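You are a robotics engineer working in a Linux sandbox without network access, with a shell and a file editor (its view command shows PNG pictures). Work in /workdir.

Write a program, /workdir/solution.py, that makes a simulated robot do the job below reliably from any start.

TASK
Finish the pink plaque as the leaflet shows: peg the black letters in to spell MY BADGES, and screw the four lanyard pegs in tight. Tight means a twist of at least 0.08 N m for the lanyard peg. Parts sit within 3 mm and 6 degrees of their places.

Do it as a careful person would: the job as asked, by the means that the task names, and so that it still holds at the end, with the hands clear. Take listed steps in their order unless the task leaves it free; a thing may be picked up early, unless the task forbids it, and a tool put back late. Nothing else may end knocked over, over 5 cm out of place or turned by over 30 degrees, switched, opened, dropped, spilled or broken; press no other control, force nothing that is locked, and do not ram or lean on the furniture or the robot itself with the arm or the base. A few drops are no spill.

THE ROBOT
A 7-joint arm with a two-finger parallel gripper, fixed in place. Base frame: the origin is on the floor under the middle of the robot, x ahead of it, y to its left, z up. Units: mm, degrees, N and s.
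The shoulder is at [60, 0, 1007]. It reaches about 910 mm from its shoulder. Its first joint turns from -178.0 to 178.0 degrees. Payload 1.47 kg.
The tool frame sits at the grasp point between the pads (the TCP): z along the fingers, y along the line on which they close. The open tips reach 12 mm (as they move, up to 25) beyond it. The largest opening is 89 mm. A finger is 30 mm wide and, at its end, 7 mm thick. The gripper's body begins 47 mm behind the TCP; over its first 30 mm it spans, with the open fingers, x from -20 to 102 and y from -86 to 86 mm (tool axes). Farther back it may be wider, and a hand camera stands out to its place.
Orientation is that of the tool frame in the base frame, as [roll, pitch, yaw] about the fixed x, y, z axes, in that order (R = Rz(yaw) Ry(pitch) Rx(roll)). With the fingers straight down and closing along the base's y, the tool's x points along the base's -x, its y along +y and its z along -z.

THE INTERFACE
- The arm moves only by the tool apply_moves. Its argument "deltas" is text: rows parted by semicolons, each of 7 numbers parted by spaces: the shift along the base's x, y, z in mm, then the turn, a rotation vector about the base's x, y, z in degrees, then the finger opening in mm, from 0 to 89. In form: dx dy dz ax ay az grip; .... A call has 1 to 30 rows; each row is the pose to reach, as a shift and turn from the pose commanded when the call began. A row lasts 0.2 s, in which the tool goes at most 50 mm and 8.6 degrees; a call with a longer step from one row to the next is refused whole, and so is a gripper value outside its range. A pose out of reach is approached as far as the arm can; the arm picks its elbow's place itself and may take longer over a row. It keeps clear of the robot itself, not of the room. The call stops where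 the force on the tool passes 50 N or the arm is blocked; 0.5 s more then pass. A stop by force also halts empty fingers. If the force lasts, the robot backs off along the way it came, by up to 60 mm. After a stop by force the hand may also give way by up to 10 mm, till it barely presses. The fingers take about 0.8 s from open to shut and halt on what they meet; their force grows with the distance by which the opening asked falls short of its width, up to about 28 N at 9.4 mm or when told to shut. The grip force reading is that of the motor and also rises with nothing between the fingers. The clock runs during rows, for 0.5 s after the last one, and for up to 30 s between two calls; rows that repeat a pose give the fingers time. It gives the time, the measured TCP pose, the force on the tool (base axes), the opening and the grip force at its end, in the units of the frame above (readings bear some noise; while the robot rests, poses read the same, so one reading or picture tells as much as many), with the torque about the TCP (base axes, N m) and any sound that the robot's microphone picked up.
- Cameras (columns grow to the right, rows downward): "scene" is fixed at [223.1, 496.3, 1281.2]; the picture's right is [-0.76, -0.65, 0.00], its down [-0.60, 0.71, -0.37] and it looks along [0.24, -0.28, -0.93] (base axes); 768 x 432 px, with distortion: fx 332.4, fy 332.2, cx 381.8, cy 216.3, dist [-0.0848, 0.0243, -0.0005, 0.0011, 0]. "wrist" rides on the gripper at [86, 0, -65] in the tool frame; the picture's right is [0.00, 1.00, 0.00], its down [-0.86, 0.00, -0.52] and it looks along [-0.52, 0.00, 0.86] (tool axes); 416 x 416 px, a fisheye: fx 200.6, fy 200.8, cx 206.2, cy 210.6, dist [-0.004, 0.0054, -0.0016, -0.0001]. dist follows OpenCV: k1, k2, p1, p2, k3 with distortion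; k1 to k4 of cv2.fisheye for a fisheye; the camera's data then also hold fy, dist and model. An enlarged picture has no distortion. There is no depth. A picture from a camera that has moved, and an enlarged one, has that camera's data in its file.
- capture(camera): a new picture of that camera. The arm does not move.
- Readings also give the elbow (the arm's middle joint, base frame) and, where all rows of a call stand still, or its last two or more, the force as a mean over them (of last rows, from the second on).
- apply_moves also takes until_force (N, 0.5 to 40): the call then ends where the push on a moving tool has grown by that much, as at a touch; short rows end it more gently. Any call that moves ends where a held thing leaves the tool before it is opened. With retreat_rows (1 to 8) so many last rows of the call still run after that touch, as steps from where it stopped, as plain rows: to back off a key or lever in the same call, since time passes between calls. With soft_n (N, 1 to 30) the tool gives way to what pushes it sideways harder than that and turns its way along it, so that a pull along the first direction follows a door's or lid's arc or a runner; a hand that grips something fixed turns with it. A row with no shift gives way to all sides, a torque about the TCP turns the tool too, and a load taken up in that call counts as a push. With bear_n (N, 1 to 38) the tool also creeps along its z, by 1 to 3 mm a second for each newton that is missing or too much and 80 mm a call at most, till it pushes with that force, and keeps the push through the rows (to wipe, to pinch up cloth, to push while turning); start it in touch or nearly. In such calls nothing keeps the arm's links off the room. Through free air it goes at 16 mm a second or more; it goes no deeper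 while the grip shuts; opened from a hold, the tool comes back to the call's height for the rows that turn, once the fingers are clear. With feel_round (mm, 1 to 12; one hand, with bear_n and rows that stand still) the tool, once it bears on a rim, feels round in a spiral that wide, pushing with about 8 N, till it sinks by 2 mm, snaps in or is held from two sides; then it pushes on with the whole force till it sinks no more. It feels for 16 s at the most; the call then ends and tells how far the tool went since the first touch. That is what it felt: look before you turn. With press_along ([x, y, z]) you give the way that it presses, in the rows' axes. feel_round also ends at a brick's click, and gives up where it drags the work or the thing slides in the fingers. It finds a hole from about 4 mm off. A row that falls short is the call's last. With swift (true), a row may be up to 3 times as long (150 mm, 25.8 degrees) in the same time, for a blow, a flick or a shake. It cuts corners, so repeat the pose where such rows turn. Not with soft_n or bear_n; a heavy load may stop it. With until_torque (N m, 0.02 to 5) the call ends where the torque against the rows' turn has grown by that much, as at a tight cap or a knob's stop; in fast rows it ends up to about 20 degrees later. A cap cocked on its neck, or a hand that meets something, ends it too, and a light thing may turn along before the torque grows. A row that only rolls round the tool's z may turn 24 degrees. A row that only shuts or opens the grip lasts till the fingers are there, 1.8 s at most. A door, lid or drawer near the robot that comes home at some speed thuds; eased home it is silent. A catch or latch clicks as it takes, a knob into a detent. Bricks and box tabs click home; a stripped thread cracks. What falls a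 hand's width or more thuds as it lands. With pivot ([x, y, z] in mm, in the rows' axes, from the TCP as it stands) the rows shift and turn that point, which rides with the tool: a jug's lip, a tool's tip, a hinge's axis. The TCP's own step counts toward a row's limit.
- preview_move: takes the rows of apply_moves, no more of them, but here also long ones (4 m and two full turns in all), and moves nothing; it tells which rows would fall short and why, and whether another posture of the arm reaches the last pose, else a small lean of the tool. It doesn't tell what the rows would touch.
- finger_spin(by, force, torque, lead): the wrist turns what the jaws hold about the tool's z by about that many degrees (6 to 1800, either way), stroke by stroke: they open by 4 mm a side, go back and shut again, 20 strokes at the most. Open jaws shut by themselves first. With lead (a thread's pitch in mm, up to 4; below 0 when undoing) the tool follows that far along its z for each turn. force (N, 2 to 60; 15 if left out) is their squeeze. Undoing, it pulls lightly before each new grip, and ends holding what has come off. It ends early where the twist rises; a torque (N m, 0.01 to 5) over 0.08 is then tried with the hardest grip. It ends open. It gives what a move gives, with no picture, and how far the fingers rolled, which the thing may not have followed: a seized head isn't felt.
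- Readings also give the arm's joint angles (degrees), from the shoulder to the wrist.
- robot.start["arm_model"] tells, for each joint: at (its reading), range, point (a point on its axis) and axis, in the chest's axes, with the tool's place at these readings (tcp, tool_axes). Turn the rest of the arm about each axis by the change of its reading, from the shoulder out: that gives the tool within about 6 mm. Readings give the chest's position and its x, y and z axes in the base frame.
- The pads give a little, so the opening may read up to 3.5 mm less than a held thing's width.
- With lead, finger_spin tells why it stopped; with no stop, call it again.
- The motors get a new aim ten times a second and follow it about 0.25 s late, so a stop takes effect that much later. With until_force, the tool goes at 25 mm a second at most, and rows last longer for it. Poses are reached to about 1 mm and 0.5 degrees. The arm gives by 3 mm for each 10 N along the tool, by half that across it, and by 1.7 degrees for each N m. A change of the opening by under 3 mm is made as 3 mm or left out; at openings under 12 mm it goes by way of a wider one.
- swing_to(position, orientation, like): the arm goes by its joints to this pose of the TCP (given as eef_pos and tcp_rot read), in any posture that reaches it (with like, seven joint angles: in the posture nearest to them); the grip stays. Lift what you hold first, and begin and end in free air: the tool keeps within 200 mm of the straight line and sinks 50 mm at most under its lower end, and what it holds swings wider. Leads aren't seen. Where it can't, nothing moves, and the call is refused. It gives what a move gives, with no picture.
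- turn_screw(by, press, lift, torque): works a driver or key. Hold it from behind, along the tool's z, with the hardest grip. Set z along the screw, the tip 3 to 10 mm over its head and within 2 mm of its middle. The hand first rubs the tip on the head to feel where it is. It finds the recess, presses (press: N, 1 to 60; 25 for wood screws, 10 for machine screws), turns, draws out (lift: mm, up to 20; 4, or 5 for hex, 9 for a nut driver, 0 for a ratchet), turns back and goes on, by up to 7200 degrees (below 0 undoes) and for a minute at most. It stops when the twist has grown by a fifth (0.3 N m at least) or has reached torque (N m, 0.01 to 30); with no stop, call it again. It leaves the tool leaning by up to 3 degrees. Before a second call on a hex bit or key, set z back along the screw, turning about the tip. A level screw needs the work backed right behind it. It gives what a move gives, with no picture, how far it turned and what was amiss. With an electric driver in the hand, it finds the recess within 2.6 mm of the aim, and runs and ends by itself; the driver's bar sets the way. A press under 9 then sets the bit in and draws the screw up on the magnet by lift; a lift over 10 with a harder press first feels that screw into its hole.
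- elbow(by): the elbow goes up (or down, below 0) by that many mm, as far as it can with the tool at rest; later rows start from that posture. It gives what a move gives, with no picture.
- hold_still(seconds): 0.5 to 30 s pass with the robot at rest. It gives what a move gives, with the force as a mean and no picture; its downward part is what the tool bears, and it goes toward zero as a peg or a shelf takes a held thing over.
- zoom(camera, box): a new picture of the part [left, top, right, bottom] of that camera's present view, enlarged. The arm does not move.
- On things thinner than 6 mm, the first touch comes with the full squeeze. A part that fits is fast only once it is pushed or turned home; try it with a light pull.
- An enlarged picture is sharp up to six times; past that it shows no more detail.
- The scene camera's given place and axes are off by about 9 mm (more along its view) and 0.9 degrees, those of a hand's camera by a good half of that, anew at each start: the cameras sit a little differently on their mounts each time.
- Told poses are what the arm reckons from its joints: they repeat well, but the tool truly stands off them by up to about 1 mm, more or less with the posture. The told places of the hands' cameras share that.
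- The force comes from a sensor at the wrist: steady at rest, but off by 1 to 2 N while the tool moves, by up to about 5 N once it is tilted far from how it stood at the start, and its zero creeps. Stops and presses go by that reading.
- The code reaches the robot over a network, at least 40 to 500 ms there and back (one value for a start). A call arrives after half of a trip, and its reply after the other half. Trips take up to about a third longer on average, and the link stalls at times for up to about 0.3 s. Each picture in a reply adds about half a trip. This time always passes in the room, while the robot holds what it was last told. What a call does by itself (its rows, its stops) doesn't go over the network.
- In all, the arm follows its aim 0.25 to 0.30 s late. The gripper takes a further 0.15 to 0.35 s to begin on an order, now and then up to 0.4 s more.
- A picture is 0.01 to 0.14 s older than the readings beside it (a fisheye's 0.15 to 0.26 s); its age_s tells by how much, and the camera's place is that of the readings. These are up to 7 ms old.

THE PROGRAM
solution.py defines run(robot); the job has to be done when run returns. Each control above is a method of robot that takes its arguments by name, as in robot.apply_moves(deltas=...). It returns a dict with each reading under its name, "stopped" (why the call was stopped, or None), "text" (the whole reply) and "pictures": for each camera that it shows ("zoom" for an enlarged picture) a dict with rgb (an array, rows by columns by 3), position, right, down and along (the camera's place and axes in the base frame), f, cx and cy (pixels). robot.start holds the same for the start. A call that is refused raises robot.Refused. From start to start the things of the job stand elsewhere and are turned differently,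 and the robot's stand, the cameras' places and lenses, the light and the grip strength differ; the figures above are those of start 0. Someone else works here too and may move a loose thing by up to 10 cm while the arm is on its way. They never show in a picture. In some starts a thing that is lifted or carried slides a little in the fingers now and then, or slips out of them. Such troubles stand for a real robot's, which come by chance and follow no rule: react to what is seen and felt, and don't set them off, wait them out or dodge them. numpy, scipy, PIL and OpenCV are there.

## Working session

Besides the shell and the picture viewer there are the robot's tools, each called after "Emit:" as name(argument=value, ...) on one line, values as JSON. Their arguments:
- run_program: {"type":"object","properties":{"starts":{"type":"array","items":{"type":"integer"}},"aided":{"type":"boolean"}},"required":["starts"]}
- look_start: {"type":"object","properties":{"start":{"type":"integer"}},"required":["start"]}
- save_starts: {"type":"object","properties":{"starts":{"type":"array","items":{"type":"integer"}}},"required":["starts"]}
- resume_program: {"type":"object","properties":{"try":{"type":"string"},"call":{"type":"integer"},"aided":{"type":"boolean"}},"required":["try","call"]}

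Start 0 reads:
clock: 0.0
eef_pos: [195.6, 304.4, 994.6]
tcp_rot: [-180.0, 0.0, -180.0]
ft_force: [0.0, 0.0, 0.0]
ft_torque: [0.0, 0.0, 0.0]
width: 88.8
grip_force: 0.0
joint angles: [65.6, -27.8, 0.3, 138.6, 0.2, 69.2, -114.2]
elbow: [22.8, -82.0, 1290.9]
chest position: [0.1, 0.1, 1007.1]
chest axes: [[1.0, 0.0004, 0.0], [-0.0004, 1.0, 0.0], [0.0, 0.0, 1.0]]
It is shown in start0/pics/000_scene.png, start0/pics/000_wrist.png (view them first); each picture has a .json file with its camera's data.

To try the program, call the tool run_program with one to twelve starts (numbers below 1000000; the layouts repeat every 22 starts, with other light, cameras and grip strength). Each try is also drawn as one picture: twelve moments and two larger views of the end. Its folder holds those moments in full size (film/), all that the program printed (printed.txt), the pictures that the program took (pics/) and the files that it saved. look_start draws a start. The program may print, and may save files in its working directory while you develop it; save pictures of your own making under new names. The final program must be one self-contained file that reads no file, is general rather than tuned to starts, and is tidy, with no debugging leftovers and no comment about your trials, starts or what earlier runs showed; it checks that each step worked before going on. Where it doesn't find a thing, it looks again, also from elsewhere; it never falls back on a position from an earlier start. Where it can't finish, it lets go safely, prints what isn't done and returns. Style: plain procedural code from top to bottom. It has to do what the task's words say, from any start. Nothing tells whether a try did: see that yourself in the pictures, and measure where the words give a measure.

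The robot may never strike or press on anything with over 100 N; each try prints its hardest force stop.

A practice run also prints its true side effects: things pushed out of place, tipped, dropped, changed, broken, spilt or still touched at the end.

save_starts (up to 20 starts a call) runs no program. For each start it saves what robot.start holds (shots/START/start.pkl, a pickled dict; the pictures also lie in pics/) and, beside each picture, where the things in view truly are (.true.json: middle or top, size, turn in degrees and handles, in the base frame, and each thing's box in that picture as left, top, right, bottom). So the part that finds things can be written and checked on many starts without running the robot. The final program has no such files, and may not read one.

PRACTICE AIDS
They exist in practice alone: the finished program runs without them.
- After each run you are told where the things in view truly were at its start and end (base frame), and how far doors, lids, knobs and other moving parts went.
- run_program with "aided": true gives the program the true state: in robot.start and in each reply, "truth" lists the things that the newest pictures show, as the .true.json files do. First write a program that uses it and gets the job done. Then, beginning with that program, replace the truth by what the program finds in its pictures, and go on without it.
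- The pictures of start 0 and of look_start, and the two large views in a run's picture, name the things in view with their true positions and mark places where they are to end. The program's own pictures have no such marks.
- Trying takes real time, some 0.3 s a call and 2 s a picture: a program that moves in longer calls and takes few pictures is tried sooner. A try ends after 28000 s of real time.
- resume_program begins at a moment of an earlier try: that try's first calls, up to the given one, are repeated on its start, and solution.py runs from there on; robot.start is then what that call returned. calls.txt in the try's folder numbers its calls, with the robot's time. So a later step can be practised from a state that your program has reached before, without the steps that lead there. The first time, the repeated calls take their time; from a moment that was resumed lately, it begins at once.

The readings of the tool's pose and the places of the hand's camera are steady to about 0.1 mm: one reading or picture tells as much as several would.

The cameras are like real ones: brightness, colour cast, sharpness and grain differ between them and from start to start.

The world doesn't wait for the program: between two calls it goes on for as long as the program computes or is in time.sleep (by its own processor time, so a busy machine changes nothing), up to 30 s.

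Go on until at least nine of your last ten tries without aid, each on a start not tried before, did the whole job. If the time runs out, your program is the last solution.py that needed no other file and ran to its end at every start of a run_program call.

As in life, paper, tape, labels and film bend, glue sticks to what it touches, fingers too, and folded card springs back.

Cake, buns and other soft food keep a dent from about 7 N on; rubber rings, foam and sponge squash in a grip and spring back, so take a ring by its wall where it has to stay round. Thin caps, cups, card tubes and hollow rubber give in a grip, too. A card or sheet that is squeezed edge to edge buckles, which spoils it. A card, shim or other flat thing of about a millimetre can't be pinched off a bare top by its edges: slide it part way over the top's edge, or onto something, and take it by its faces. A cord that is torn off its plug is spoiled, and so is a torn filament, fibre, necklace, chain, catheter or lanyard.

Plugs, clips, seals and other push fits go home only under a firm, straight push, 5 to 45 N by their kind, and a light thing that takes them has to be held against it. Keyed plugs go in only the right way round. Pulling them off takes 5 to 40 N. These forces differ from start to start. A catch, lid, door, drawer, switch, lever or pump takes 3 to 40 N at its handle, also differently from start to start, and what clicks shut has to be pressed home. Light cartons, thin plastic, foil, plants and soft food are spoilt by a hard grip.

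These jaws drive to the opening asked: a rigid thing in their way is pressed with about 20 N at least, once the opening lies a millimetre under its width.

```bash
cd /workdir; ls -laR . | head -50; cat start0/pics/*.json; nproc; free -g; python3 -c "import cv2, numpy, scipy; print(cv2.__version__, numpy.__version__, scipy.__version__)"
```

```text
.:
total 16
drwxr-xr-x  4 agent agent 4096 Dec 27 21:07 .
drwxr-xr-x 22 root  root  4096 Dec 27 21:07 ..
drwxr-xr-x  2 agent agent 4096 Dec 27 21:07 pics
drwxr-xr-x  3 agent agent 4096 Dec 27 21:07 start0

./pics:
total 8
drwxr-xr-x 2 agent agent 4096 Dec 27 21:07 .
drwxr-xr-x 4 agent agent 4096 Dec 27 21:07 ..

./start0:
total 12
drwxr-xr-x 3 agent agent 4096 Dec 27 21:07 .
drwxr-xr-x 4 agent agent 4096 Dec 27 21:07 ..
drwxr-xr-x 2 agent agent 4096 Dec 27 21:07 pics

./start0/pics:
total 736
drwxr-xr-x 2 agent agent   4096 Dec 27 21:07 .
drwxr-xr-x 3 agent agent   4096 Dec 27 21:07 ..
-rw-r--r-- 1 agent agent    276 Jan  1  1970 000_scene.json
-rw-r--r-- 1 agent agent 507487 Jan  1  1970 000_scene.png
-rw-r--r-- 1 agent agent    268 Jan  1  1970 000_wrist.json
-rw-r--r-- 1 agent agent 226807 Jan  1  1970 000_wrist.png
{"position": [223.1, 496.3, 1281.2], "right": [-0.7628, -0.6466, 0.0], "down": [-0.6008, 0.7087, -0.3698], "along": [0.2391, -0.2821, -0.9291], "f": 332.4, "cx": 381.8, "cy": 216.3, "fy": 332.2, "dist": [-0.0848, 0.0243, -0.0005, 0.0011, 0], "model": "radial", "age_s": 0.022}{"position": [109.5, 302.8, 1060.5], "right": [-0.0004, 1.0, 0.0004], "down": [0.8565, 0.0003, 0.516], "along": [0.516, 0.0006, -0.8565], "f": 200.6, "cx": 206.2, "cy": 210.6, "fy": 200.8, "dist": [-0.004, 0.0054, -0.0016, -0.0001], "model": "fisheye", "age_s": 0.184}2
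               total        used        free      shared  buff/cache   available
Mem:               3           0           3           0           0           3
Swap:              0           0           0
4.12.0 2.3.5 1.16.1
```

View /workdir/start0/pics/000_scene.png

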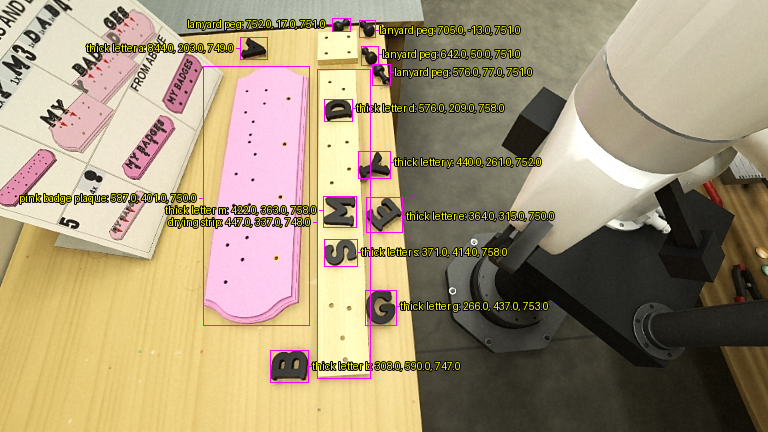

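View /workdir/start0/pics/000_wrist.png

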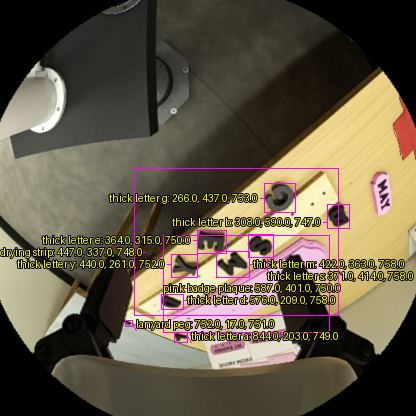

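Emit:
save_starts(starts=[0,1,2,3,4,5,6,7,8,9,10,11,12,13,14,15,16,17,18,19])

```text
shots/0: start.pkl, pics/000_scene.true.json, pics/000_wrist.true.json
shots/1: start.pkl, pics/000_scene.true.json, pics/000_wrist.true.json
shots/2: start.pkl, pics/000_scene.true.json, pics/000_wrist.true.json
shots/3: start.pkl, pics/000_scene.true.json, pics/000_wrist.true.json
shots/4: start.pkl, pics/000_scene.true.json, pics/000_wrist.true.json
shots/5: start.pkl, pics/000_scene.true.json, pics/000_wrist.true.json
shots/6: start.pkl, pics/000_scene.true.json, pics/000_wrist.true.json
shots/7: start.pkl, pics/000_scene.true.json, pics/000_wrist.true.json
shots/8: start.pkl, pics/000_scene.true.json, pics/000_wrist.true.json
shots/9: start.pkl, pics/000_scene.true.json, pics/000_wrist.true.json
shots/10: start.pkl, pics/000_scene.true.json, pics/000_wrist.true.json
shots/11: start.pkl, pics/000_scene.true.json, pics/000_wrist.true.json
shots/12: start.pkl, pics/000_scene.true.json, pics/000_wrist.true.json
shots/13: start.pkl, pics/000_scene.true.json, pics/000_wrist.true.json
shots/14: start.pkl, pics/000_scene.true.json, pics/000_wrist.true.json
shots/15: start.pkl, pics/000_scene.true.json, pics/000_wrist.true.json
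shots/16: start.pkl, pics/000_scene.true.json, pics/000_wrist.true.json
shots/17: start.pkl, pics/000_scene.true.json, pics/000_wrist.true.json
shots/18: start.pkl, pics/000_scene.true.json, pics/000_wrist.true.json
shots/19: start.pkl, pics/000_scene.true.json, pics/000_wrist.true.json
```

Emit:
save_starts(starts=[20,21])

```text
shots/20: start.pkl, pics/000_scene.true.json, pics/000_wrist.true.json
shots/21: start.pkl, pics/000_scene.true.json, pics/000_wrist.true.json
```

Emit:
look_start(start=1)

```text
clock: 0.0
eef_pos: [224.1, 357.4, 980.2]
tcp_rot: [179.9, 0.1, -180.0]
ft_force: [0.0, 0.0, 0.0]
ft_torque: [0.0, 0.0, 0.0]
width: 88.8
grip_force: 0.0
joint angles: [61.3, -15.2, 3.7, 130.5, 1.1, 64.5, -115.6]
elbow: [44.1, -21.1, 1303.0]
chest position: [0.1, 0.0, 1006.9]
chest axes: [[1.0, 0.0004, 0.0], [-0.0004, 1.0, 0.0], [0.0, 0.0, 1.0]]
pictures: runs/003_start1/pics/000_scene.png, runs/003_start1/pics/000_wrist.png
```

```bash
cd /workdir; ls -R shots/0 runs; cat shots/0/pics/000_scene.true.json; echo; python3 -c "
import pickle
s=pickle.load(open('shots/0/start.pkl','rb'))
for k,v in s.items():
    if k=='pictures':
        for c,p in v.items(): print(c,{a:(b.shape if a=='rgb' else b) for a,b in p.items()})
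    else: print(k,v)
"
```

```text
runs:
003_start1

runs/003_start1:
pics

runs/003_start1/pics:
000_scene.json
000_scene.png
000_wrist.json
000_wrist.png

shots/0:
pics
start.pkl

shots/0/pics:
000_scene.json
000_scene.png
000_scene.true.json
000_wrist.json
000_wrist.png
000_wrist.true.json
{"time_s": 0.0, "things": [{"name": "pink badge plaque", "centre": [587.0, 401.0, 750.0], "size": [531.0, 154.0, 19.0], "yaw": -46.0, "tilt": 0, "foot_top_z": [740.0, 759.0], "box": [203, 66, 309, 325]}, {"name": "thick letter m", "centre": [422.0, 363.0, 758.0], "size": [52.0, 52.0, 20.0], "yaw": -51.0, "tilt": 0, "foot_top_z": [748.0, 768.0], "box": [323, 196, 356, 227]}, {"name": "thick letter y", "centre": [440.0, 261.0, 752.0], "size": [48.0, 52.0, 20.0], "yaw": 162.0, "tilt": 17, "foot_top_z": [732.0, 772.0], "box": [358, 151, 390, 178]}, {"name": "thick letter b", "centre": [308.0, 590.0, 747.0], "size": [41.0, 52.0, 20.0], "yaw": -47.0, "tilt": 15, "foot_top_z": [732.0, 762.0], "box": [270, 350, 308, 382]}, {"name": "thick letter a", "centre": [844.0, 203.0, 749.0], "size": [50.0, 51.0, 20.0], "yaw": 117.0, "tilt": 13, "foot_top_z": [732.0, 766.0], "box": [240, 37, 267, 59]}, {"name": "thick letter d", "centre": [576.0, 209.0, 758.0], "size": [42.0, 52.0, 20.0], "yaw": -38.0, "tilt": 0, "foot_top_z": [748.0, 768.0], "box": [324, 99, 352, 121]}, {"name": "thick letter g", "centre": [266.0, 437.0, 753.0], "size": [44.0, 51.0, 20.0], "yaw": -135.0, "tilt": 12, "foot_top_z": [739.0, 768.0], "box": [365, 290, 396, 325]}, {"name": "thick letter e", "centre": [364.0, 315.0, 750.0], "size": [41.0, 52.0, 20.0], "yaw": -9.0, "tilt": 0, "foot_top_z": [740.0, 760.0], "box": [366, 197, 402, 232]}, {"name": "thick letter s", "centre": [371.0, 414.0, 758.0], "size": [35.0, 50.0, 20.0], "yaw":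 -31.0, "tilt": 0, "foot_top_z": [748.0, 768.0], "box": [324, 239, 357, 266]}, {"name": "lanyard peg", "centre": [642.0, 50.0, 751.0], "size": [26.0, 26.0, 50.0], "yaw": -96.0, "tilt": 82, "foot_top_z": [730.0, 772.0], "box": [361, 46, 378, 65]}, {"name": "lanyard peg", "centre": [576.0, 77.0, 751.0], "size": [26.0, 26.0, 50.0], "yaw": -117.0, "tilt": 82, "foot_top_z": [730.0, 773.0], "box": [372, 64, 390, 85]}, {"name": "lanyard peg", "centre": [705.0, -13.0, 751.0], "size": [26.0, 26.0, 50.0], "yaw": -111.0, "tilt": 82, "foot_top_z": [732.0, 770.0], "box": [359, 20, 375, 37]}, {"name": "lanyard peg", "centre": [752.0, 17.0, 751.0], "size": [26.0, 26.0, 50.0], "yaw": -132.0, "tilt": 81, "foot_top_z": [732.0, 769.0], "box": [332, 18, 350, 31]}, {"name": "drying strip", "centre": [447.0, 337.0, 748.0], "size": [586.0, 76.0, 16.0], "yaw": -45.0, "tilt": 0, "foot_top_z": [740.0, 756.0], "box": [317, 69, 370, 378]}]}
stopped None
text clock: 0.0
eef_pos: [195.6, 304.4, 994.6]
tcp_rot: [-180.0, 0.0, -180.0]
ft_force: [0.0, 0.0, 0.0]
ft_torque: [0.0, 0.0, 0.0]
width: 88.8
grip_force: 0.0
joint angles: [65.6, -27.8, 0.3, 138.6, 0.2, 69.2, -114.2]
elbow: [22.8, -82.0, 1290.9]
chest position: [0.1, 0.1, 1007.1]
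chest axes: [[1.0, 0.0004, 0.0], [-0.0004, 1.0, 0.0], [0.0, 0.0, 1.0]]
clock 0.0
eef_pos [195.6, 304.4, 994.6]
tcp_rot [-180.0, 0.0, -180.0]
ft_force [0.0, 0.0, 0.0]
ft_torque [0.0, 0.0, 0.0]
width 88.8
grip_force 0.0
joint angles [65.6, -27.8, 0.3, 138.6, 0.2, 69.2, -114.2]
elbow [22.8, -82.0, 1290.9]
chest position [0.1, 0.1, 1007.1]
chest axes [[1.0, 0.0004, 0.0], [-0.0004, 1.0, 0.0], [0.0, 0.0, 1.0]]
scene {'position': array([ 223.1,  496.3, 1281.2]), 'right': array([-0.7628, -0.6466,  0.    ]), 'down': array([-0.6008,  0.7087, -0.3698]), 'along': array([ 0.2391, -0.2821, -0.9291]), 'f': 332.4, 'cx': 381.8, 'cy': 216.3, 'fy': 332.2, 'dist': array([-0.0848,  0.0243, -0.0005,  0.0011,  0.    ]), 'model': 'radial', 'age_s': 0.022, 'rgb': (432, 768, 3)}
wrist {'position': array([ 109.5,  302.8, 1060.5]), 'right': array([-4.e-04,  1.e+00,  4.e-04]), 'down': array([8.565e-01, 3.000e-04, 5.160e-01]), 'along': array([ 5.160e-01,  6.000e-04, -8.565e-01]), 'f': 200.6, 'cx': 206.2, 'cy': 210.6, 'fy': 200.8, 'dist': array([-0.004 ,  0.0054, -0.0016, -0.0001]), 'model': 'fisheye', 'age_s': 0.184, 'rgb': (416, 416, 3)}
arm_model {'at': [65.62, -27.83, 0.26, 138.63, 0.15, 69.24, -114.19], 'range': [[-175.0, 175.0], [-116.0, 118.0], [-175.0, 175.0], [-3.0, 181.0], [-175.0, 175.0], [-95.0, 178.0], [-175.0, 175.0]], 'point': [[60.0, 0.0, 0.0], [60.0, 0.0, 0.0], [3.5, -124.6, 259.1], [22.5, -82.2, 283.6], [164.8, 235.0, 234.4], [164.8, 235.0, 234.4], [195.9, 304.3, 137.4]], 'axis': [[0.0, 0.0, 1.0], [-0.9108, 0.4128, 0.0], [-0.1927, -0.4252, 0.8844], [-0.9125, 0.4091, -0.0021], [0.3832, 0.8527, -0.3551], [-0.9121, 0.41, 0.0003], [-0.0006, -0.0005, -1.0]], 'slides': [False, False, False, False, False, False, False], 'tcp': [195.8, 304.2, -12.4], 'tool_axes': [[-1.0, 0.0002, 0.0006], [0.0002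, 1.0, -0.0005], [-0.0006, -0.0005, -1.0]]}
```

View /workdir/runs/003_start1/pics/000_scene.png

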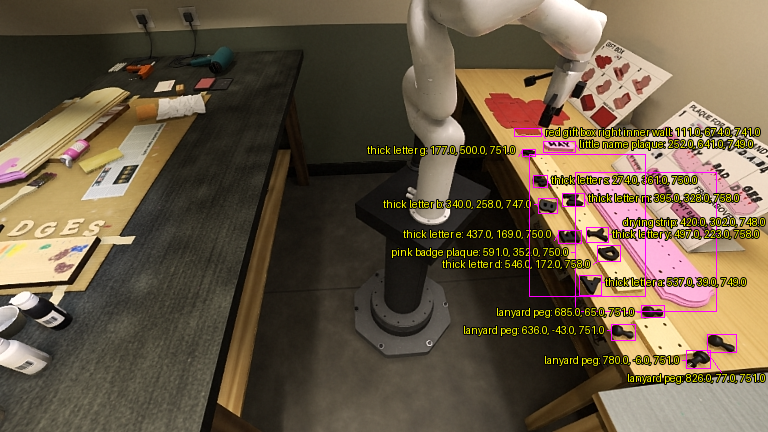

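```bash
cd /workdir; mkdir -p v; cat > mont.py <<'E'
import pickle, numpy as np, cv2, json
from PIL import Image
ims=[];ws=[]
for i in range(22):
    s=pickle.load(open(f'shots/{i}/start.pkl','rb'))
    im=s['pictures']['scene']['rgb'].copy(); print(i, im.shape, s['eef_pos'], s['tcp_rot'], s['pictures']['scene']['position'], s['pictures']['scene']['f'], s['pictures']['scene']['model'], s['pictures']['wrist']['rgb'].shape, s['pictures']['wrist']['f'],s['pictures']['wrist']['model'], s['pictures']['wrist']['position']-np.array(s['eef_pos']), s['pictures']['wrist']['along'], s['chest position'])
    im=cv2.resize(im,(768,432))
    cv2.putText(im,str(i),(10,30),0,1,(255,0,0),2); ims.append(im)
    w=cv2.resize(s['pictures']['wrist']['rgb'],(416,416)).copy(); cv2.putText(w,str(i),(10,30),0,1,(255,0,0),2); ws.append(w)
while len(ims)%6: ims.append(ims[0]*0); ws.append(ws[0]*0)
for k in range(0,len(ims),6):
    Image.fromarray(np.vstack([np.hstack(ims[k+j:k+j+2]) for j in (0,2,4)])).save(f'v/sc{k//6}.png')
for k in range(0,24,12):
    Image.fromarray(np.vstack([np.hstack(ws[k+j:k+j+4]) for j in (0,4,8)])).save(f'v/w{k//12}.png')
E
python3 mont.py
```

```text
0 (432, 768, 3) [195.6, 304.4, 994.6] [-180.0, 0.0, -180.0] [ 223.1  496.3 1281.2] 332.4 radial (416, 416, 3) 200.6 fisheye [-86.1  -1.6  65.9] [ 5.160e-01  6.000e-04 -8.565e-01] [0.1, 0.1, 1007.1]
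1 (432, 768, 3) [224.1, 357.4, 980.2] [179.9, 0.1, -180.0] [ 394.4 -643.3 1443.7] 315.6 radial (416, 416, 3) 200.6 fisheye [-86.3   1.7  66. ] [ 0.5179  0.0033 -0.8555] [0.1, 0.0, 1006.9]
2 (432, 768, 3) [395.6, 45.4, 1043.2] [-180.0, 0.0, -180.0] [  55.9  495.8 1442.6] 313.3 radial (416, 416, 3) 200.6 fisheye [-86.6  -1.3  66.2] [ 5.176e-01  8.000e-04 -8.556e-01] [-0.1, 0.0, 1006.8]
3 (432, 768, 3) [446.4, 293.2, 1044.8] [-180.0, 0.0, -180.0] [ 217.8 -639.1 1452.5] 356.3 radial (416, 416, 3) 200.6 fisheye [-84.7   0.1  66.1] [ 5.164e-01 -2.000e-04 -8.563e-01] [0.1, 0.1, 1007.1]
4 (432, 768, 3) [228.5, 342.4, 1028.4] [180.0, 0.0, 179.9] [ 398.   645.8 1440.7] 349.4 radial (416, 416, 3) 200.6 fisheye [-86.4   1.8  66.2] [ 5.178e-01 -6.000e-04 -8.555e-01] [-0.1, -0.1, 1007.0]
5 (432, 768, 3) [421.9, 0.2, 1012.2] [-179.8, 0.1, -179.9] [ 225.9  496.8 1287.8] 288.7 radial (416, 416, 3) 200.6 fisheye [-85.7   1.7  66.1] [ 0.5173 -0.0009 -0.8558] [0.0, 0.0, 1006.9]
6 (432, 768, 3) [460.5, 29.9, 1020.2] [-179.9, -0.1, -179.9] [ 220.8  493.8 1281.9] 253.1 radial (416, 416, 3) 200.6 fisheye [-85.5   0.8  65.7] [ 0.5157  0.0011 -0.8567] [-0.0, -0.0, 1007.1]
7 (432, 768, 3) [449.1, -111.1, 1035.0] [179.9, 0.1, 180.0] [ 226.8  644.4 1283.8] 263.5 radial (416, 416, 3) 200.6 fisheye [-86.8   1.2  65.5] [ 0.5179  0.0029 -0.8555] [0.1, 0.0, 1006.9]
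8 (432, 768, 3) [420.0, 330.1, 1034.1] [180.0, 0.0, -180.0] [ 401.6 -636.  1450.5] 309.7 radial (416, 416, 3) 200.6 fisheye [-85.5   1.2  66.6] [ 5.179e-01  8.000e-04 -8.555e-01] [-0.0, 0.0, 1007.0]
9 (432, 768, 3) [456.5, 78.5, 989.9] [-179.8, 0.0, 179.9] [  56.3  494.9 1283.2] 333.3 radial (416, 416, 3) 200.6 fisheye [-85.5  -0.5  65.9] [ 0.5169 -0.0009 -0.8561] [-0.1, -0.0, 1007.0]
10 (432, 768, 3) [205.4, 408.9, 1030.2] [180.0, 0.0, -179.9] [ 229.  -492.2 1288.6] 288.4 radial (416, 416, 3) 200.6 fisheye [-84.9   0.7  66.1] [ 0.5176  0.0013 -0.8556] [-0.1, -0.0, 1007.1]
11 (432, 768, 3) [266.7, 333.4, 1028.9] [-179.9, 0.1, 180.0] [  54.3 -638.9 1448.5] 321.2 radial (416, 416, 3) 200.6 fisheye [-84.9   0.2  65.8] [ 0.5192 -0.0017 -0.8547] [-0.1, 0.1, 1007.0]
12 (432, 768, 3) [525.6, -0.9, 1037.5] [180.0, 0.0, 180.0] [ 217.4 -488.3 1288.7] 269.9 radial (416, 416, 3) 200.6 fisheye [-85.9  -1.4  64.2] [ 5.168e-01 -7.000e-04 -8.561e-01] [-0.1, 0.1, 1006.9]
13 (432, 768, 3) [366.8, 88.3, 1079.0] [180.0, 0.0, -179.9] [  51.6  643.5 1281.7] 253.1 radial (416, 416, 3) 200.6 fisheye [-87.1  -1.2  65.9] [ 5.174e-01 -5.000e-04 -8.557e-01] [0.0, -0.0, 1006.9]
14 (432, 768, 3) [281.5, 325.2, 984.9] [-180.0, 0.0, -179.9] [ 216.4 -490.9 1444.7] 363.2 radial (416, 416, 3) 200.6 fisheye [-86.4  -1.5  65.7] [ 0.5182  0.003  -0.8552] [-0.1, -0.1, 1006.8]
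15 (432, 768, 3) [372.8, 281.5, 987.0] [180.0, 0.0, -179.9] [ 395.  -491.8 1284.6] 290.4 radial (416, 416, 3) 200.6 fisheye [-86.4   1.3  65.5] [ 0.5173  0.0009 -0.8559] [-0.1, 0.1, 1006.7]
16 (432, 768, 3) [158.5, 319.1, 1036.3] [-180.0, 0.0, -180.0] [  54.4  643.6 1282.9] 306.7 radial (416, 416, 3) 200.6 fisheye [-86.1   1.6  66. ] [ 5.17e-01  5.00e-04 -8.56e-01] [-0.1, 0.0, 1006.9]
17 (432, 768, 3) [483.4, 21.4, 1024.1] [-179.9, 0.0, -179.9] [  59.2  649.8 1449.8] 274.5 radial (416, 416, 3) 200.6 fisheye [-86.8   0.9  65.7] [ 5.174e-01 -6.000e-04 -8.557e-01] [0.1, 0.1, 1007.0]
18 (432, 768, 3) [89.7, 523.0, 1025.6] [180.0, 0.0, 180.0] [ 217.1  643.5 1282.5] 286.8 radial (416, 416, 3) 200.6 fisheye [-87.4   1.1  65.8] [ 5.172e-01 -2.000e-04 -8.558e-01] [0.0, 0.1, 1006.9]
19 (432, 768, 3) [258.6, 379.4, 1079.9] [179.9, 0.0, -180.0] [ 400.8  498.1 1440. ] 335.6 radial (416, 416, 3) 200.6 fisheye [-84.9  -0.9  65.9] [ 5.185e-01  4.000e-04 -8.551e-01] [-0.0, 0.1, 1006.9]
20 (432, 768, 3) [431.6, 314.4, 1007.1] [-180.0, 0.0, -180.0] [ 224.  -639.9 1286.3] 311.2 radial (416, 416, 3) 200.6 fisheye [-86.5   0.9  65.7] [ 0.5173  0.0011 -0.8558] [-0.0, 0.0, 1007.1]
21 (432, 768, 3) [427.2, 319.8, 1026.9] [-180.0, 0.0, -180.0] [ 219.4 -488.9 1286.6] 302.6 radial (416, 416, 3) 200.6 fisheye [-85.   -0.6  65.8] [ 5.173e-01 -5.000e-04 -8.559e-01] [0.0, 0.1, 1007.0]
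```

View /workdir/v/sc0.png

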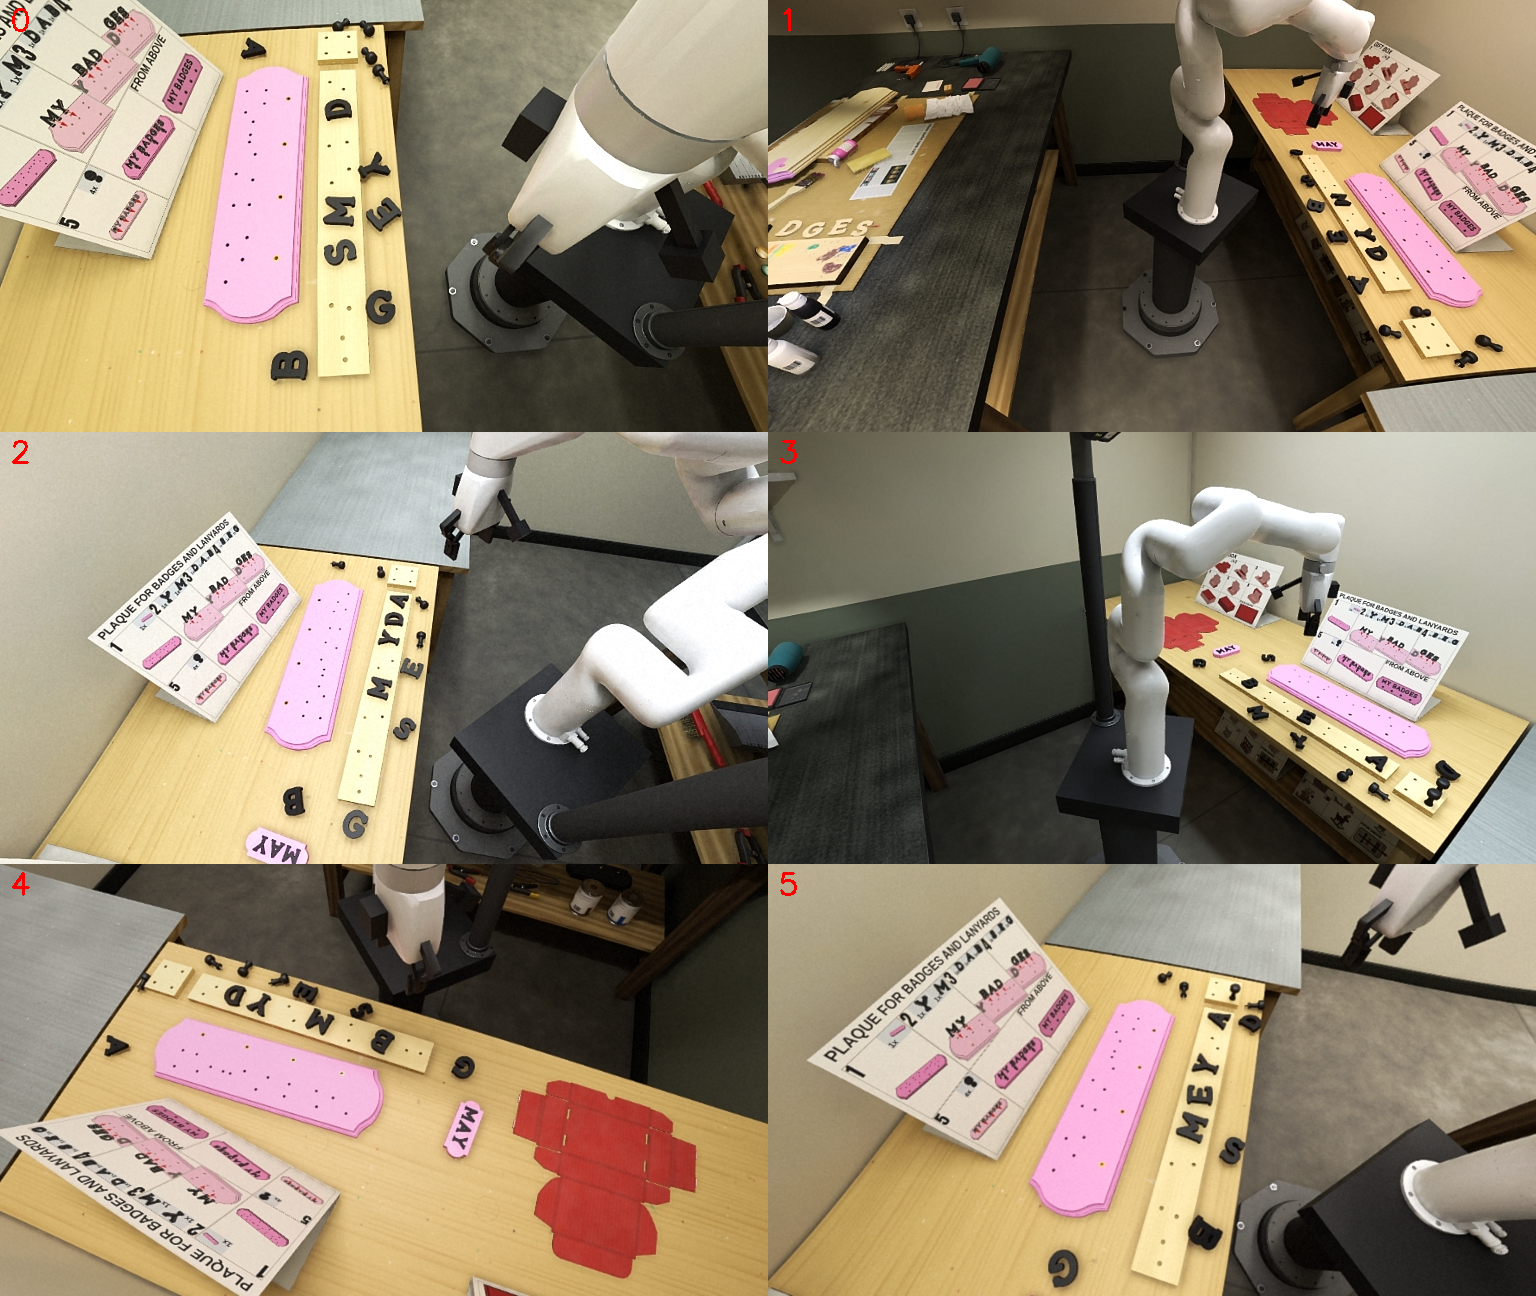

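View /workdir/v/sc1.png

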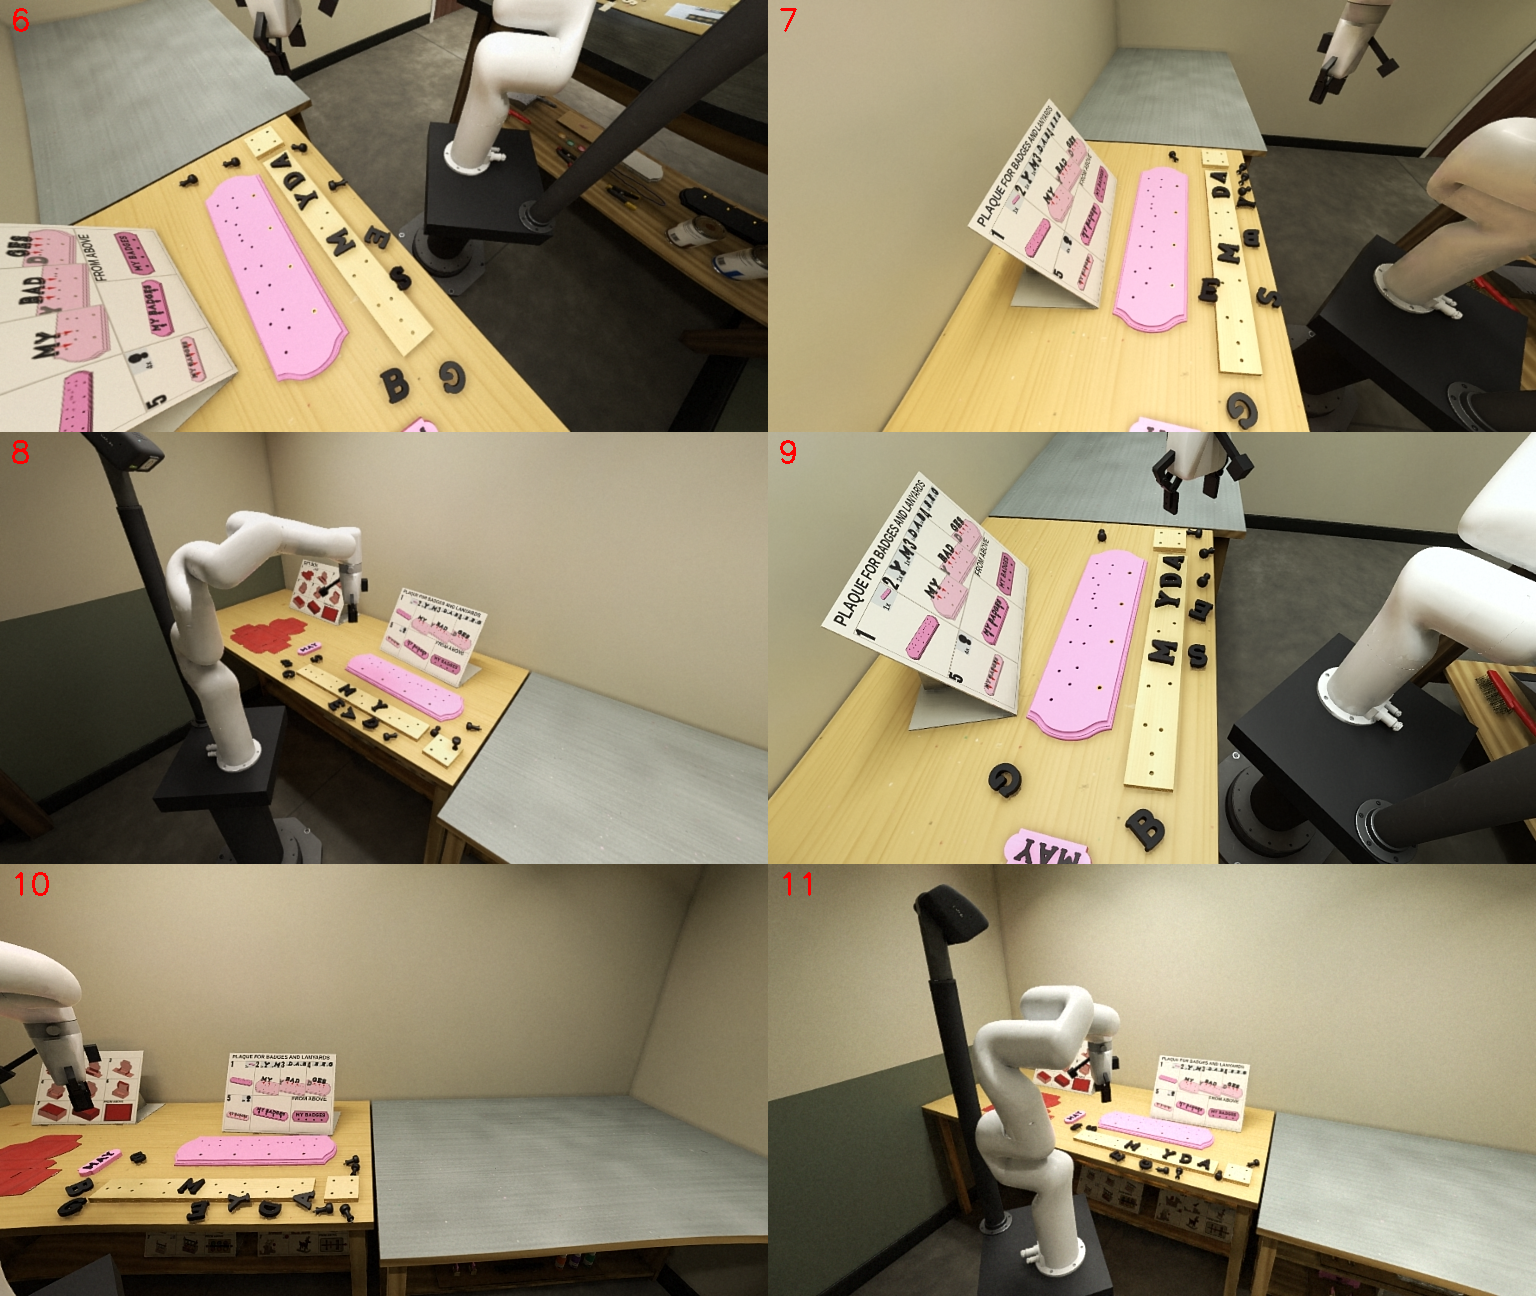

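```bash
cd /workdir; cat > tr.py <<'E'
import json,numpy as np
for i in range(22):
    T={}
    L=[]
    for c in ('scene','wrist'):
        for t in json.load(open(f'shots/{i}/pics/000_{c}.true.json'))['things']:
            k=(t['name'],tuple(t['centre']))
            if k not in T: T[k]=t
    print('==',i)
    print(' | '.join(f"{t['name'].replace('thick letter ','').replace('lanyard ','')[:12]} {int(t['centre'][0])},{int(t['centre'][1])},{int(t['centre'][2])} y{int(t['yaw'])} t{t['tilt']}" for t in T.values() if 'gift' not in t['name']))
E
python3 tr.py
```

```text
== 0
pink badge p 587,401,750 y-46 t0 | m 422,363,758 y-51 t0 | y 440,261,752 y162 t17 | b 308,590,747 y-47 t15 | a 844,203,749 y117 t13 | d 576,209,758 y-38 t0 | g 266,437,753 y-135 t12 | e 364,315,750 y-9 t0 | s 371,414,758 y-31 t0 | peg 642,50,751 y-96 t82 | peg 576,77,751 y-117 t82 | peg 705,-13,751 y-111 t82 | peg 752,17,751 y-132 t81 | drying strip 447,337,748 y-45 t0
== 1
pink badge p 591,352,750 y-46 t0 | m 395,328,758 y-52 t0 | y 497,223,758 y-56 t0 | b 340,258,747 y-73 t15 | a 537,39,749 y-159 t13 | d 546,172,758 y-39 t0 | g 177,500,751 y-131 t21 | e 437,169,750 y130 t0 | s 274,361,750 y-119 t0 | peg 685,65,751 y-40 t82 | peg 636,-43,751 y-54 t82 | peg 780,-6,751 y-179 t82 | peg 826,77,751 y-67 t82 | drying strip 420,302,748 y-46 t0 | little name  252,641,749 y39 t0
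== 2
pink badge p 538,353,750 y138 t0 | m 351,292,758 y-51 t0 | y 455,189,758 y-55 t0 | b 240,575,747 y68 t15 | a 558,86,758 y-58 t0 | d 505,138,758 y-38 t0 | g 137,496,750 y-154 t0 | e 355,191,750 y-58 t18 | s 238,302,750 y13 t0 | peg 410,119,751 y-157 t82 | peg 699,51,751 y-107 t82 | peg 805,149,751 y-45 t82 | peg 521,28,751 y-84 t82 | drying strip 377,267,748 y-45 t0 | drying block 639,5,748 y-45 t0
== 3
pink badge p 617,358,750 y-44 t0 | m 353,261,750 y-65 t0 | y 457,154,749 y-5 t14 | b 335,405,758 y-56 t0 | a 650,99,758 y-57 t0 | d 815,102,748 y-144 t13 | g 154,524,750 y-111 t0 | e 491,252,758 y-33 t0 | s 412,606,750 y-84 t0 | peg 624,5,751 y-95 t82 | peg 558,53,751 y43 t82 | peg 722,-15,772 y-45 t0 | peg 757,21,772 y-45 t0 | drying strip 466,277,748 y-44 t0 | plaque leafl 747,520,873 y-46 t0
== 4
pink badge p 506,277,750 y-42 t0 | m 351,221,758 y-51 t0 | y 455,118,758 y-55 t0 | b 247,326,758 y-57 t0 | a 791,67,749 y64 t13 | d 505,68,758 y-38 t0 | g 114,455,750 y-63 t0 | e 349,126,750 y40 t0 | s 253,232,749 y-89 t28 | peg 703,-82,751 y78 t82 | peg 397,65,751 y63 t82 | peg 456,-9,751 y-134 t82 | peg 524,-57,751 y76 t82 | drying strip 377,196,748 y-45 t0 | little name  181,571,749 y39 t0
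== 5
pink badge p 549,420,750 y-45 t0 | m 387,328,758 y-51 t0 | y 490,224,758 y-55 t0 | b 222,408,753 y116 t27 | a 593,121,758 y-58 t0 | d 550,48,748 y-78 t13 | g 282,628,750 y79 t0 | e 437,277,758 y-34 t0 | s 313,284,750 y-150 t0 | peg 639,41,772 y-45 t0 | peg 726,134,751 y77 t82 | peg 801,144,751 y4 t82 | peg 594,1,751 y58 t82 | drying block 674,41,748 y-45 t0 | drying strip 412,302,748 y-45 t0
== 6
pink badge p 517,344,750 y-49 t0 | m 351,292,758 y-51 t0 | y 455,189,758 y-55 t0 | b 208,547,747 y-151 t15 | a 558,86,758 y-58 t0 | d 505,138,758 y-38 t0 | g 108,523,750 y13 t0 | e 273,268,750 y72 t0 | s 216,356,751 y37 t29 | peg 807,163,751 y-18 t82 | peg 390,132,751 y-101 t82 | peg 708,91,751 y78 t82 | peg 530,19,751 y64 t82 | drying block 639,5,748 y-45 t0 | drying strip 377,267,748 y-45 t0
== 7
pink badge p 557,329,750 y-46 t0 | m 387,257,758 y-51 t0 | y 467,71,749 y-65 t14 | b 381,165,747 y36 t15 | a 593,50,758 y-58 t0 | d 540,103,758 y-38 t0 | g 169,482,750 y83 t0 | e 352,359,753 y-151 t28 | s 257,275,750 y118 t0 | peg 504,23,751 y-175 t82 | peg 577,-50,751 y180 t82 | peg 765,77,751 y-117 t82 | peg 539,-10,751 y-175 t82 | drying block 674,-30,748 y-45 t0 | drying strip 412,231,748 y-45 t0
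== 8
pink badge p 591,301,750 y-48 t0 | m 387,257,758 y-51 t0 | y 490,153,758 y-55 t0 | b 129,485,747 y33 t15 | a 394,134,749 y-142 t13 | d 459,84,748 y-59 t13 | g 152,397,750 y-107 t0 | e 346,189,750 y-60 t0 | s 255,506,750 y127 t0 | peg 661,31,751 y-24 t82 | peg 516,24,751 y-37 t82 | peg 786,28,751 y-20 t82 | peg 695,-53,772 y-49 t0 | drying strip 412,231,748 y-45 t0 | plaque leafl 744,469,873 y-51 t0 | little name  217,606,749 y39 t0
== 9
pink badge p 505,274,750 y-46 t0 | m 351,221,758 y-51 t0 | y 455,118,758 y-55 t0 | b 127,442,747 y-86 t15 | a 558,15,758 y-58 t0 | d 505,68,758 y-38 t0 | g 315,571,750 y101 t0 | e 393,75,750 y23 t0 | s 306,170,750 y52 t0 | peg 786,78,751 y-97 t82 | peg 633,-132,751 y-51 t82 | peg 542,-98,751 y-168 t82 | peg 467,-11,751 y-68 t82 | drying strip 377,196,748 y-45 t0 | drying block 648,-56,748 y-43 t0
== 10
pink badge p 565,351,750 y-45 t0 | m 351,292,758 y-51 t0 | y 422,154,755 y65 t16 | b 130,526,747 y-81 t15 | a 538,40,755 y36 t18 | d 462,76,748 y-139 t13 | g 113,438,750 y-38 t0 | e 336,195,750 y148 t0 | s 270,575,750 y-170 t0 | peg 735,76,751 y158 t82 | peg 587,-75,751 y-107 t82 | peg 555,-19,751 y-168 t82 | peg 709,32,751 y159 t82 | drying strip 377,267,748 y-45 t0 | little name  181,641,749 y39 t0
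== 11
pink badge p 522,518,750 y-44 t0 | m 387,398,758 y-51 t0 | y 490,295,758 y-55 t0 | b 205,647,747 y129 t15 | a 593,192,758 y-58 t0 | d 540,244,758 y-38 t0 | g 395,277,750 y27 t0 | e 314,363,750 y27 t0 | s 266,604,750 y45 t0 | peg 481,185,751 y-127 t82 | peg 438,228,751 y-152 t82 | peg 757,141,751 y-112 t82 | peg 611,133,751 y21 t82 | drying strip 412,373,748 y-45 t0
== 12
pink badge p 535,359,750 y-46 t0 | m 316,328,758 y-51 t0 | y 411,283,758 y-159 t1 | b 96,546,747 y53 t15 | a 372,147,748 y-129 t14 | d 470,174,758 y-38 t0 | g 132,423,750 y-119 t0 | e 324,235,754 y-56 t10 | s 180,352,750 y115 t0 | peg 725,76,751 y-65 t82 | peg 566,-48,751 y-71 t82 | peg 424,108,751 y-152 t82 | peg 652,7,751 y-96 t82 | drying block 603,41,748 y-45 t0
== 13
pink badge p 410,465,750 y-41 t0 | m 316,328,758 y-51 t0 | y 455,57,748 y-140 t17 | b 212,432,758 y-57 t0 | a 522,121,758 y-58 t0 | d 702,260,748 y31 t13 | g 84,580,750 y-106 t0 | e 366,277,758 y-34 t0 | s 236,322,750 y-135 t0 | peg 626,127,751 y136 t82 | peg 590,169,751 y137 t82 | peg 642,-35,750 y-51 t78 | peg 689,95,751 y58 t82 | drying strip 341,302,748 y-45 t0 | drying block 603,41,748 y-45 t0
== 14
pink badge p 449,526,750 y-44 t0 | m 245,469,758 y-51 t0 | y 349,238,749 y-93 t14 | b 288,318,747 y-141 t15 | a 452,262,758 y-58 t0 | d 187,423,748 y2 t13 | g 17,683,750 y95 t0 | e 296,418,758 y-34 t0 | s 216,811,750 y-34 t0 | peg 684,281,751 y-158 t82 | peg 567,236,751 y27 t82 | peg 526,78,751 y-55 t81 | peg 634,259,751 y78 t82 | drying strip 271,443,748 y-45 t0 | drying block 532,182,748 y-45 t0
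== 15
pink badge p 555,459,750 y-50 t0 | m 294,390,750 y116 t0 | y 467,192,748 y-160 t19 | b 374,318,747 y40 t15 | a 593,192,758 y-58 t0 | d 769,161,748 y-103 t13 | g 269,689,750 y72 t0 | e 437,347,758 y-34 t0 | s 136,578,750 y110 t0 | peg 568,76,751 y-129 t82 | peg 732,78,751 y78 t82 | peg 419,243,751 y-122 t82 | peg 650,46,751 y176 t82 | drying strip 412,373,748 y-45 t0 | drying block 674,111,748 y-45 t0
== 16
pink badge p 529,418,750 y-43 t0 | m 351,363,758 y-51 t0 | y 365,236,749 y144 t14 | b 95,577,747 y87 t15 | a 558,156,758 y-58 t0 | d 447,189,753 y-47 t24 | g 314,647,750 y-67 t0 | e 402,312,758 y-34 t0 | s 300,414,758 y-31 t0 | peg 724,66,751 y-40 t82 | peg 517,95,751 y72 t82 | peg 738,160,751 y-77 t82 | peg 638,14,751 y26 t82 | drying strip 377,337,748 y-45 t0
== 17
pink badge p 572,353,750 y-42 t0 | m 288,320,750 y-152 t0 | y 546,59,749 y-49 t14 | b 318,397,758 y-57 t0 | a 589,13,749 y-126 t13 | d 576,138,758 y-38 t0 | g 173,533,750 y129 t0 | e 445,171,750 y-133 t0 | s 336,591,750 y173 t0 | peg 674,5,772 y-45 t0 | peg 659,-40,751 y-46 t82 | peg 728,-70,751 y-71 t82 | peg 797,125,751 y-113 t82 | drying block 709,5,748 y-45 t0 | drying strip 447,267,748 y-45 t0
== 18
pink badge p 403,388,750 y-47 t0 | m 201,261,750 y35 t0 | y 354,225,758 y-54 t0 | b 173,603,747 y-140 t15 | a 428,53,749 y57 t13 | d 357,115,748 y-41 t13 | g 105,397,752 y115 t24 | e 262,199,750 y-147 t0 | s 198,378,758 y-30 t0 | peg 568,-37,751 y71 t84 | peg 492,-49,751 y-65 t82 | peg 691,101,751 y-48 t82 | peg 722,196,751 y-58 t82 | little name  76,677,749 y39 t0
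== 19
pink badge p 397,449,750 y-46 t0 | m 198,350,750 y147 t0 | y 301,235,749 y127 t14 | b 118,528,758 y-56 t0 | a 432,220,758 y-57 t0 | d 378,273,758 y-37 t0 | g 22,601,753 y-124 t26 | e 251,295,750 y-120 t0 | s 87,457,750 y129 t0 | peg 734,280,751 y56 t82 | peg 438,79,751 y-167 t82 | peg 553,18,750 y-48 t79 | peg 377,167,751 y-116 t82 | drying strip 249,400,748 y-44 t0
== 20
pink badge p 584,326,750 y-45 t0 | m 387,257,758 y-51 t0 | y 444,89,749 y-44 t14 | b 316,529,747 y-153 t15 | a 807,96,749 y133 t13 | d 472,43,748 y46 t13 | g 123,452,750 y101 t0 | e 367,164,750 y27 t0 | s 300,233,750 y-111 t0 | peg 569,-51,751 y-82 t82 | peg 683,3,772 y-45 t0 | peg 683,-68,772 y-45 t0 | peg 743,-63,751 y-68 t82 | drying strip 412,231,748 y-45 t0 | plaque leafl 713,505,873 y-50 t0 | little name  217,606,749 y39 t0
== 21
pink badge p 506,465,750 y-44 t0 | m 445,173,750 y-117 t0 | y 461,308,758 y-56 t0 | b 115,520,747 y-109 t15 | a 728,239,749 y-153 t13 | d 511,256,758 y-39 t0 | g 164,459,750 y65 t0 | e 522,106,750 y69 t0 | s 272,371,750 y-98 t0 | peg 731,112,751 y63 t82 | peg 628,148,751 y103 t82 | peg 707,49,751 y-27 t82 | peg 549,18,749 y-109 t73 | drying strip 384,386,748 y-46 t0 | plaque leafl 677,609,873 y-50 t0 | drying block 639,76,748 y-45 t0
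```

```bash
cd /workdir; cat > lib0.py <<'E'
import numpy as np, cv2, pickle, time
from scipy.spatial.transform import Rotation as Rot
def pose(r):
    return np.array(r['eef_pos'],float), Rot.from_euler('xyz', r['tcp_rot'], degrees=True).as_matrix()
def rz(a): return Rot.from_euler('z',a,degrees=True).as_matrix()
def ry(a): return Rot.from_euler('y',a,degrees=True).as_matrix()
def rx(a): return Rot.from_euler('x',a,degrees=True).as_matrix()
DOWN=np.diag([-1.,1,-1])
class A: pass
def goto(robot,st,p,R,grip=None,step=45,**kw):
    p0,R0=pose(st.r)
    if grip is not None: st.grip=grip
    d=np.array(p)-p0; rv=Rot.from_matrix(R@R0.T).as_rotvec(degrees=True)
    n=int(max(1,np.ceil(np.linalg.norm(d)/step),np.ceil(np.linalg.norm(rv)/8)))
    rows=[' '.join(f'{v:.3f}' for v in [*(d*k/n),*(rv*k/n),st.grip]) for k in range(1,n+1)]
    st.r=robot.apply_moves(deltas=';'.join(rows),**kw)
    return st.r
E
cat lib0.py > solution.py; cat >> solution.py <<'E'
def run(robot):
    st=A(); st.r=robot.start; st.grip=89
    log=[]
    print(robot.start.keys()); print(robot.start.get('truth'))
    def rec(r,name):
        log.append((name,dict(r))); print(name, r['text'], list(r['pictures'].keys()) if 'pictures' in r else None)
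        return r
    def camlook(target,dist,yaw,pitch=31):
        R=rz(yaw)@DOWN@ry(pitch)
        cam=np.array(target)-dist*(R@np.array([-0.516,0,0.857]))
        p=cam-R@np.array([86,0,-65.])
        return rec(goto(robot,st,p,R),'move')
    camlook([740,550,880],260,45,-10)
    rec(robot.zoom(camera='wrist',box=[58,58,358,358]),'z')
    for b in ([60,80,210,230],[200,80,350,230],[60,170,210,320],[200,170,350,320]):
        rec(robot.zoom(camera='wrist',box=b),'z')
    camlook([540,370,759],300,45,31)
    rec(robot.zoom(camera='wrist',box=[58,58,358,358]),'z')
    rec(robot.zoom(camera='wrist',box=[138,138,278,278]),'z')
    rec(robot.zoom(camera='wrist',box=[173,173,243,243]),'z')
    rec(robot.zoom(camera='wrist',box=[138,173,278,243]),'z')
    camlook([610,60,750],200,45,20)
    rec(robot.zoom(camera='wrist',box=[138,138,278,278]),'z')
    rec(robot.zoom(camera='scene',box=[300,0,420,90]),'z')
    pickle.dump(log,open('log.pkl','wb'))
E
```

```text
(no output)
```

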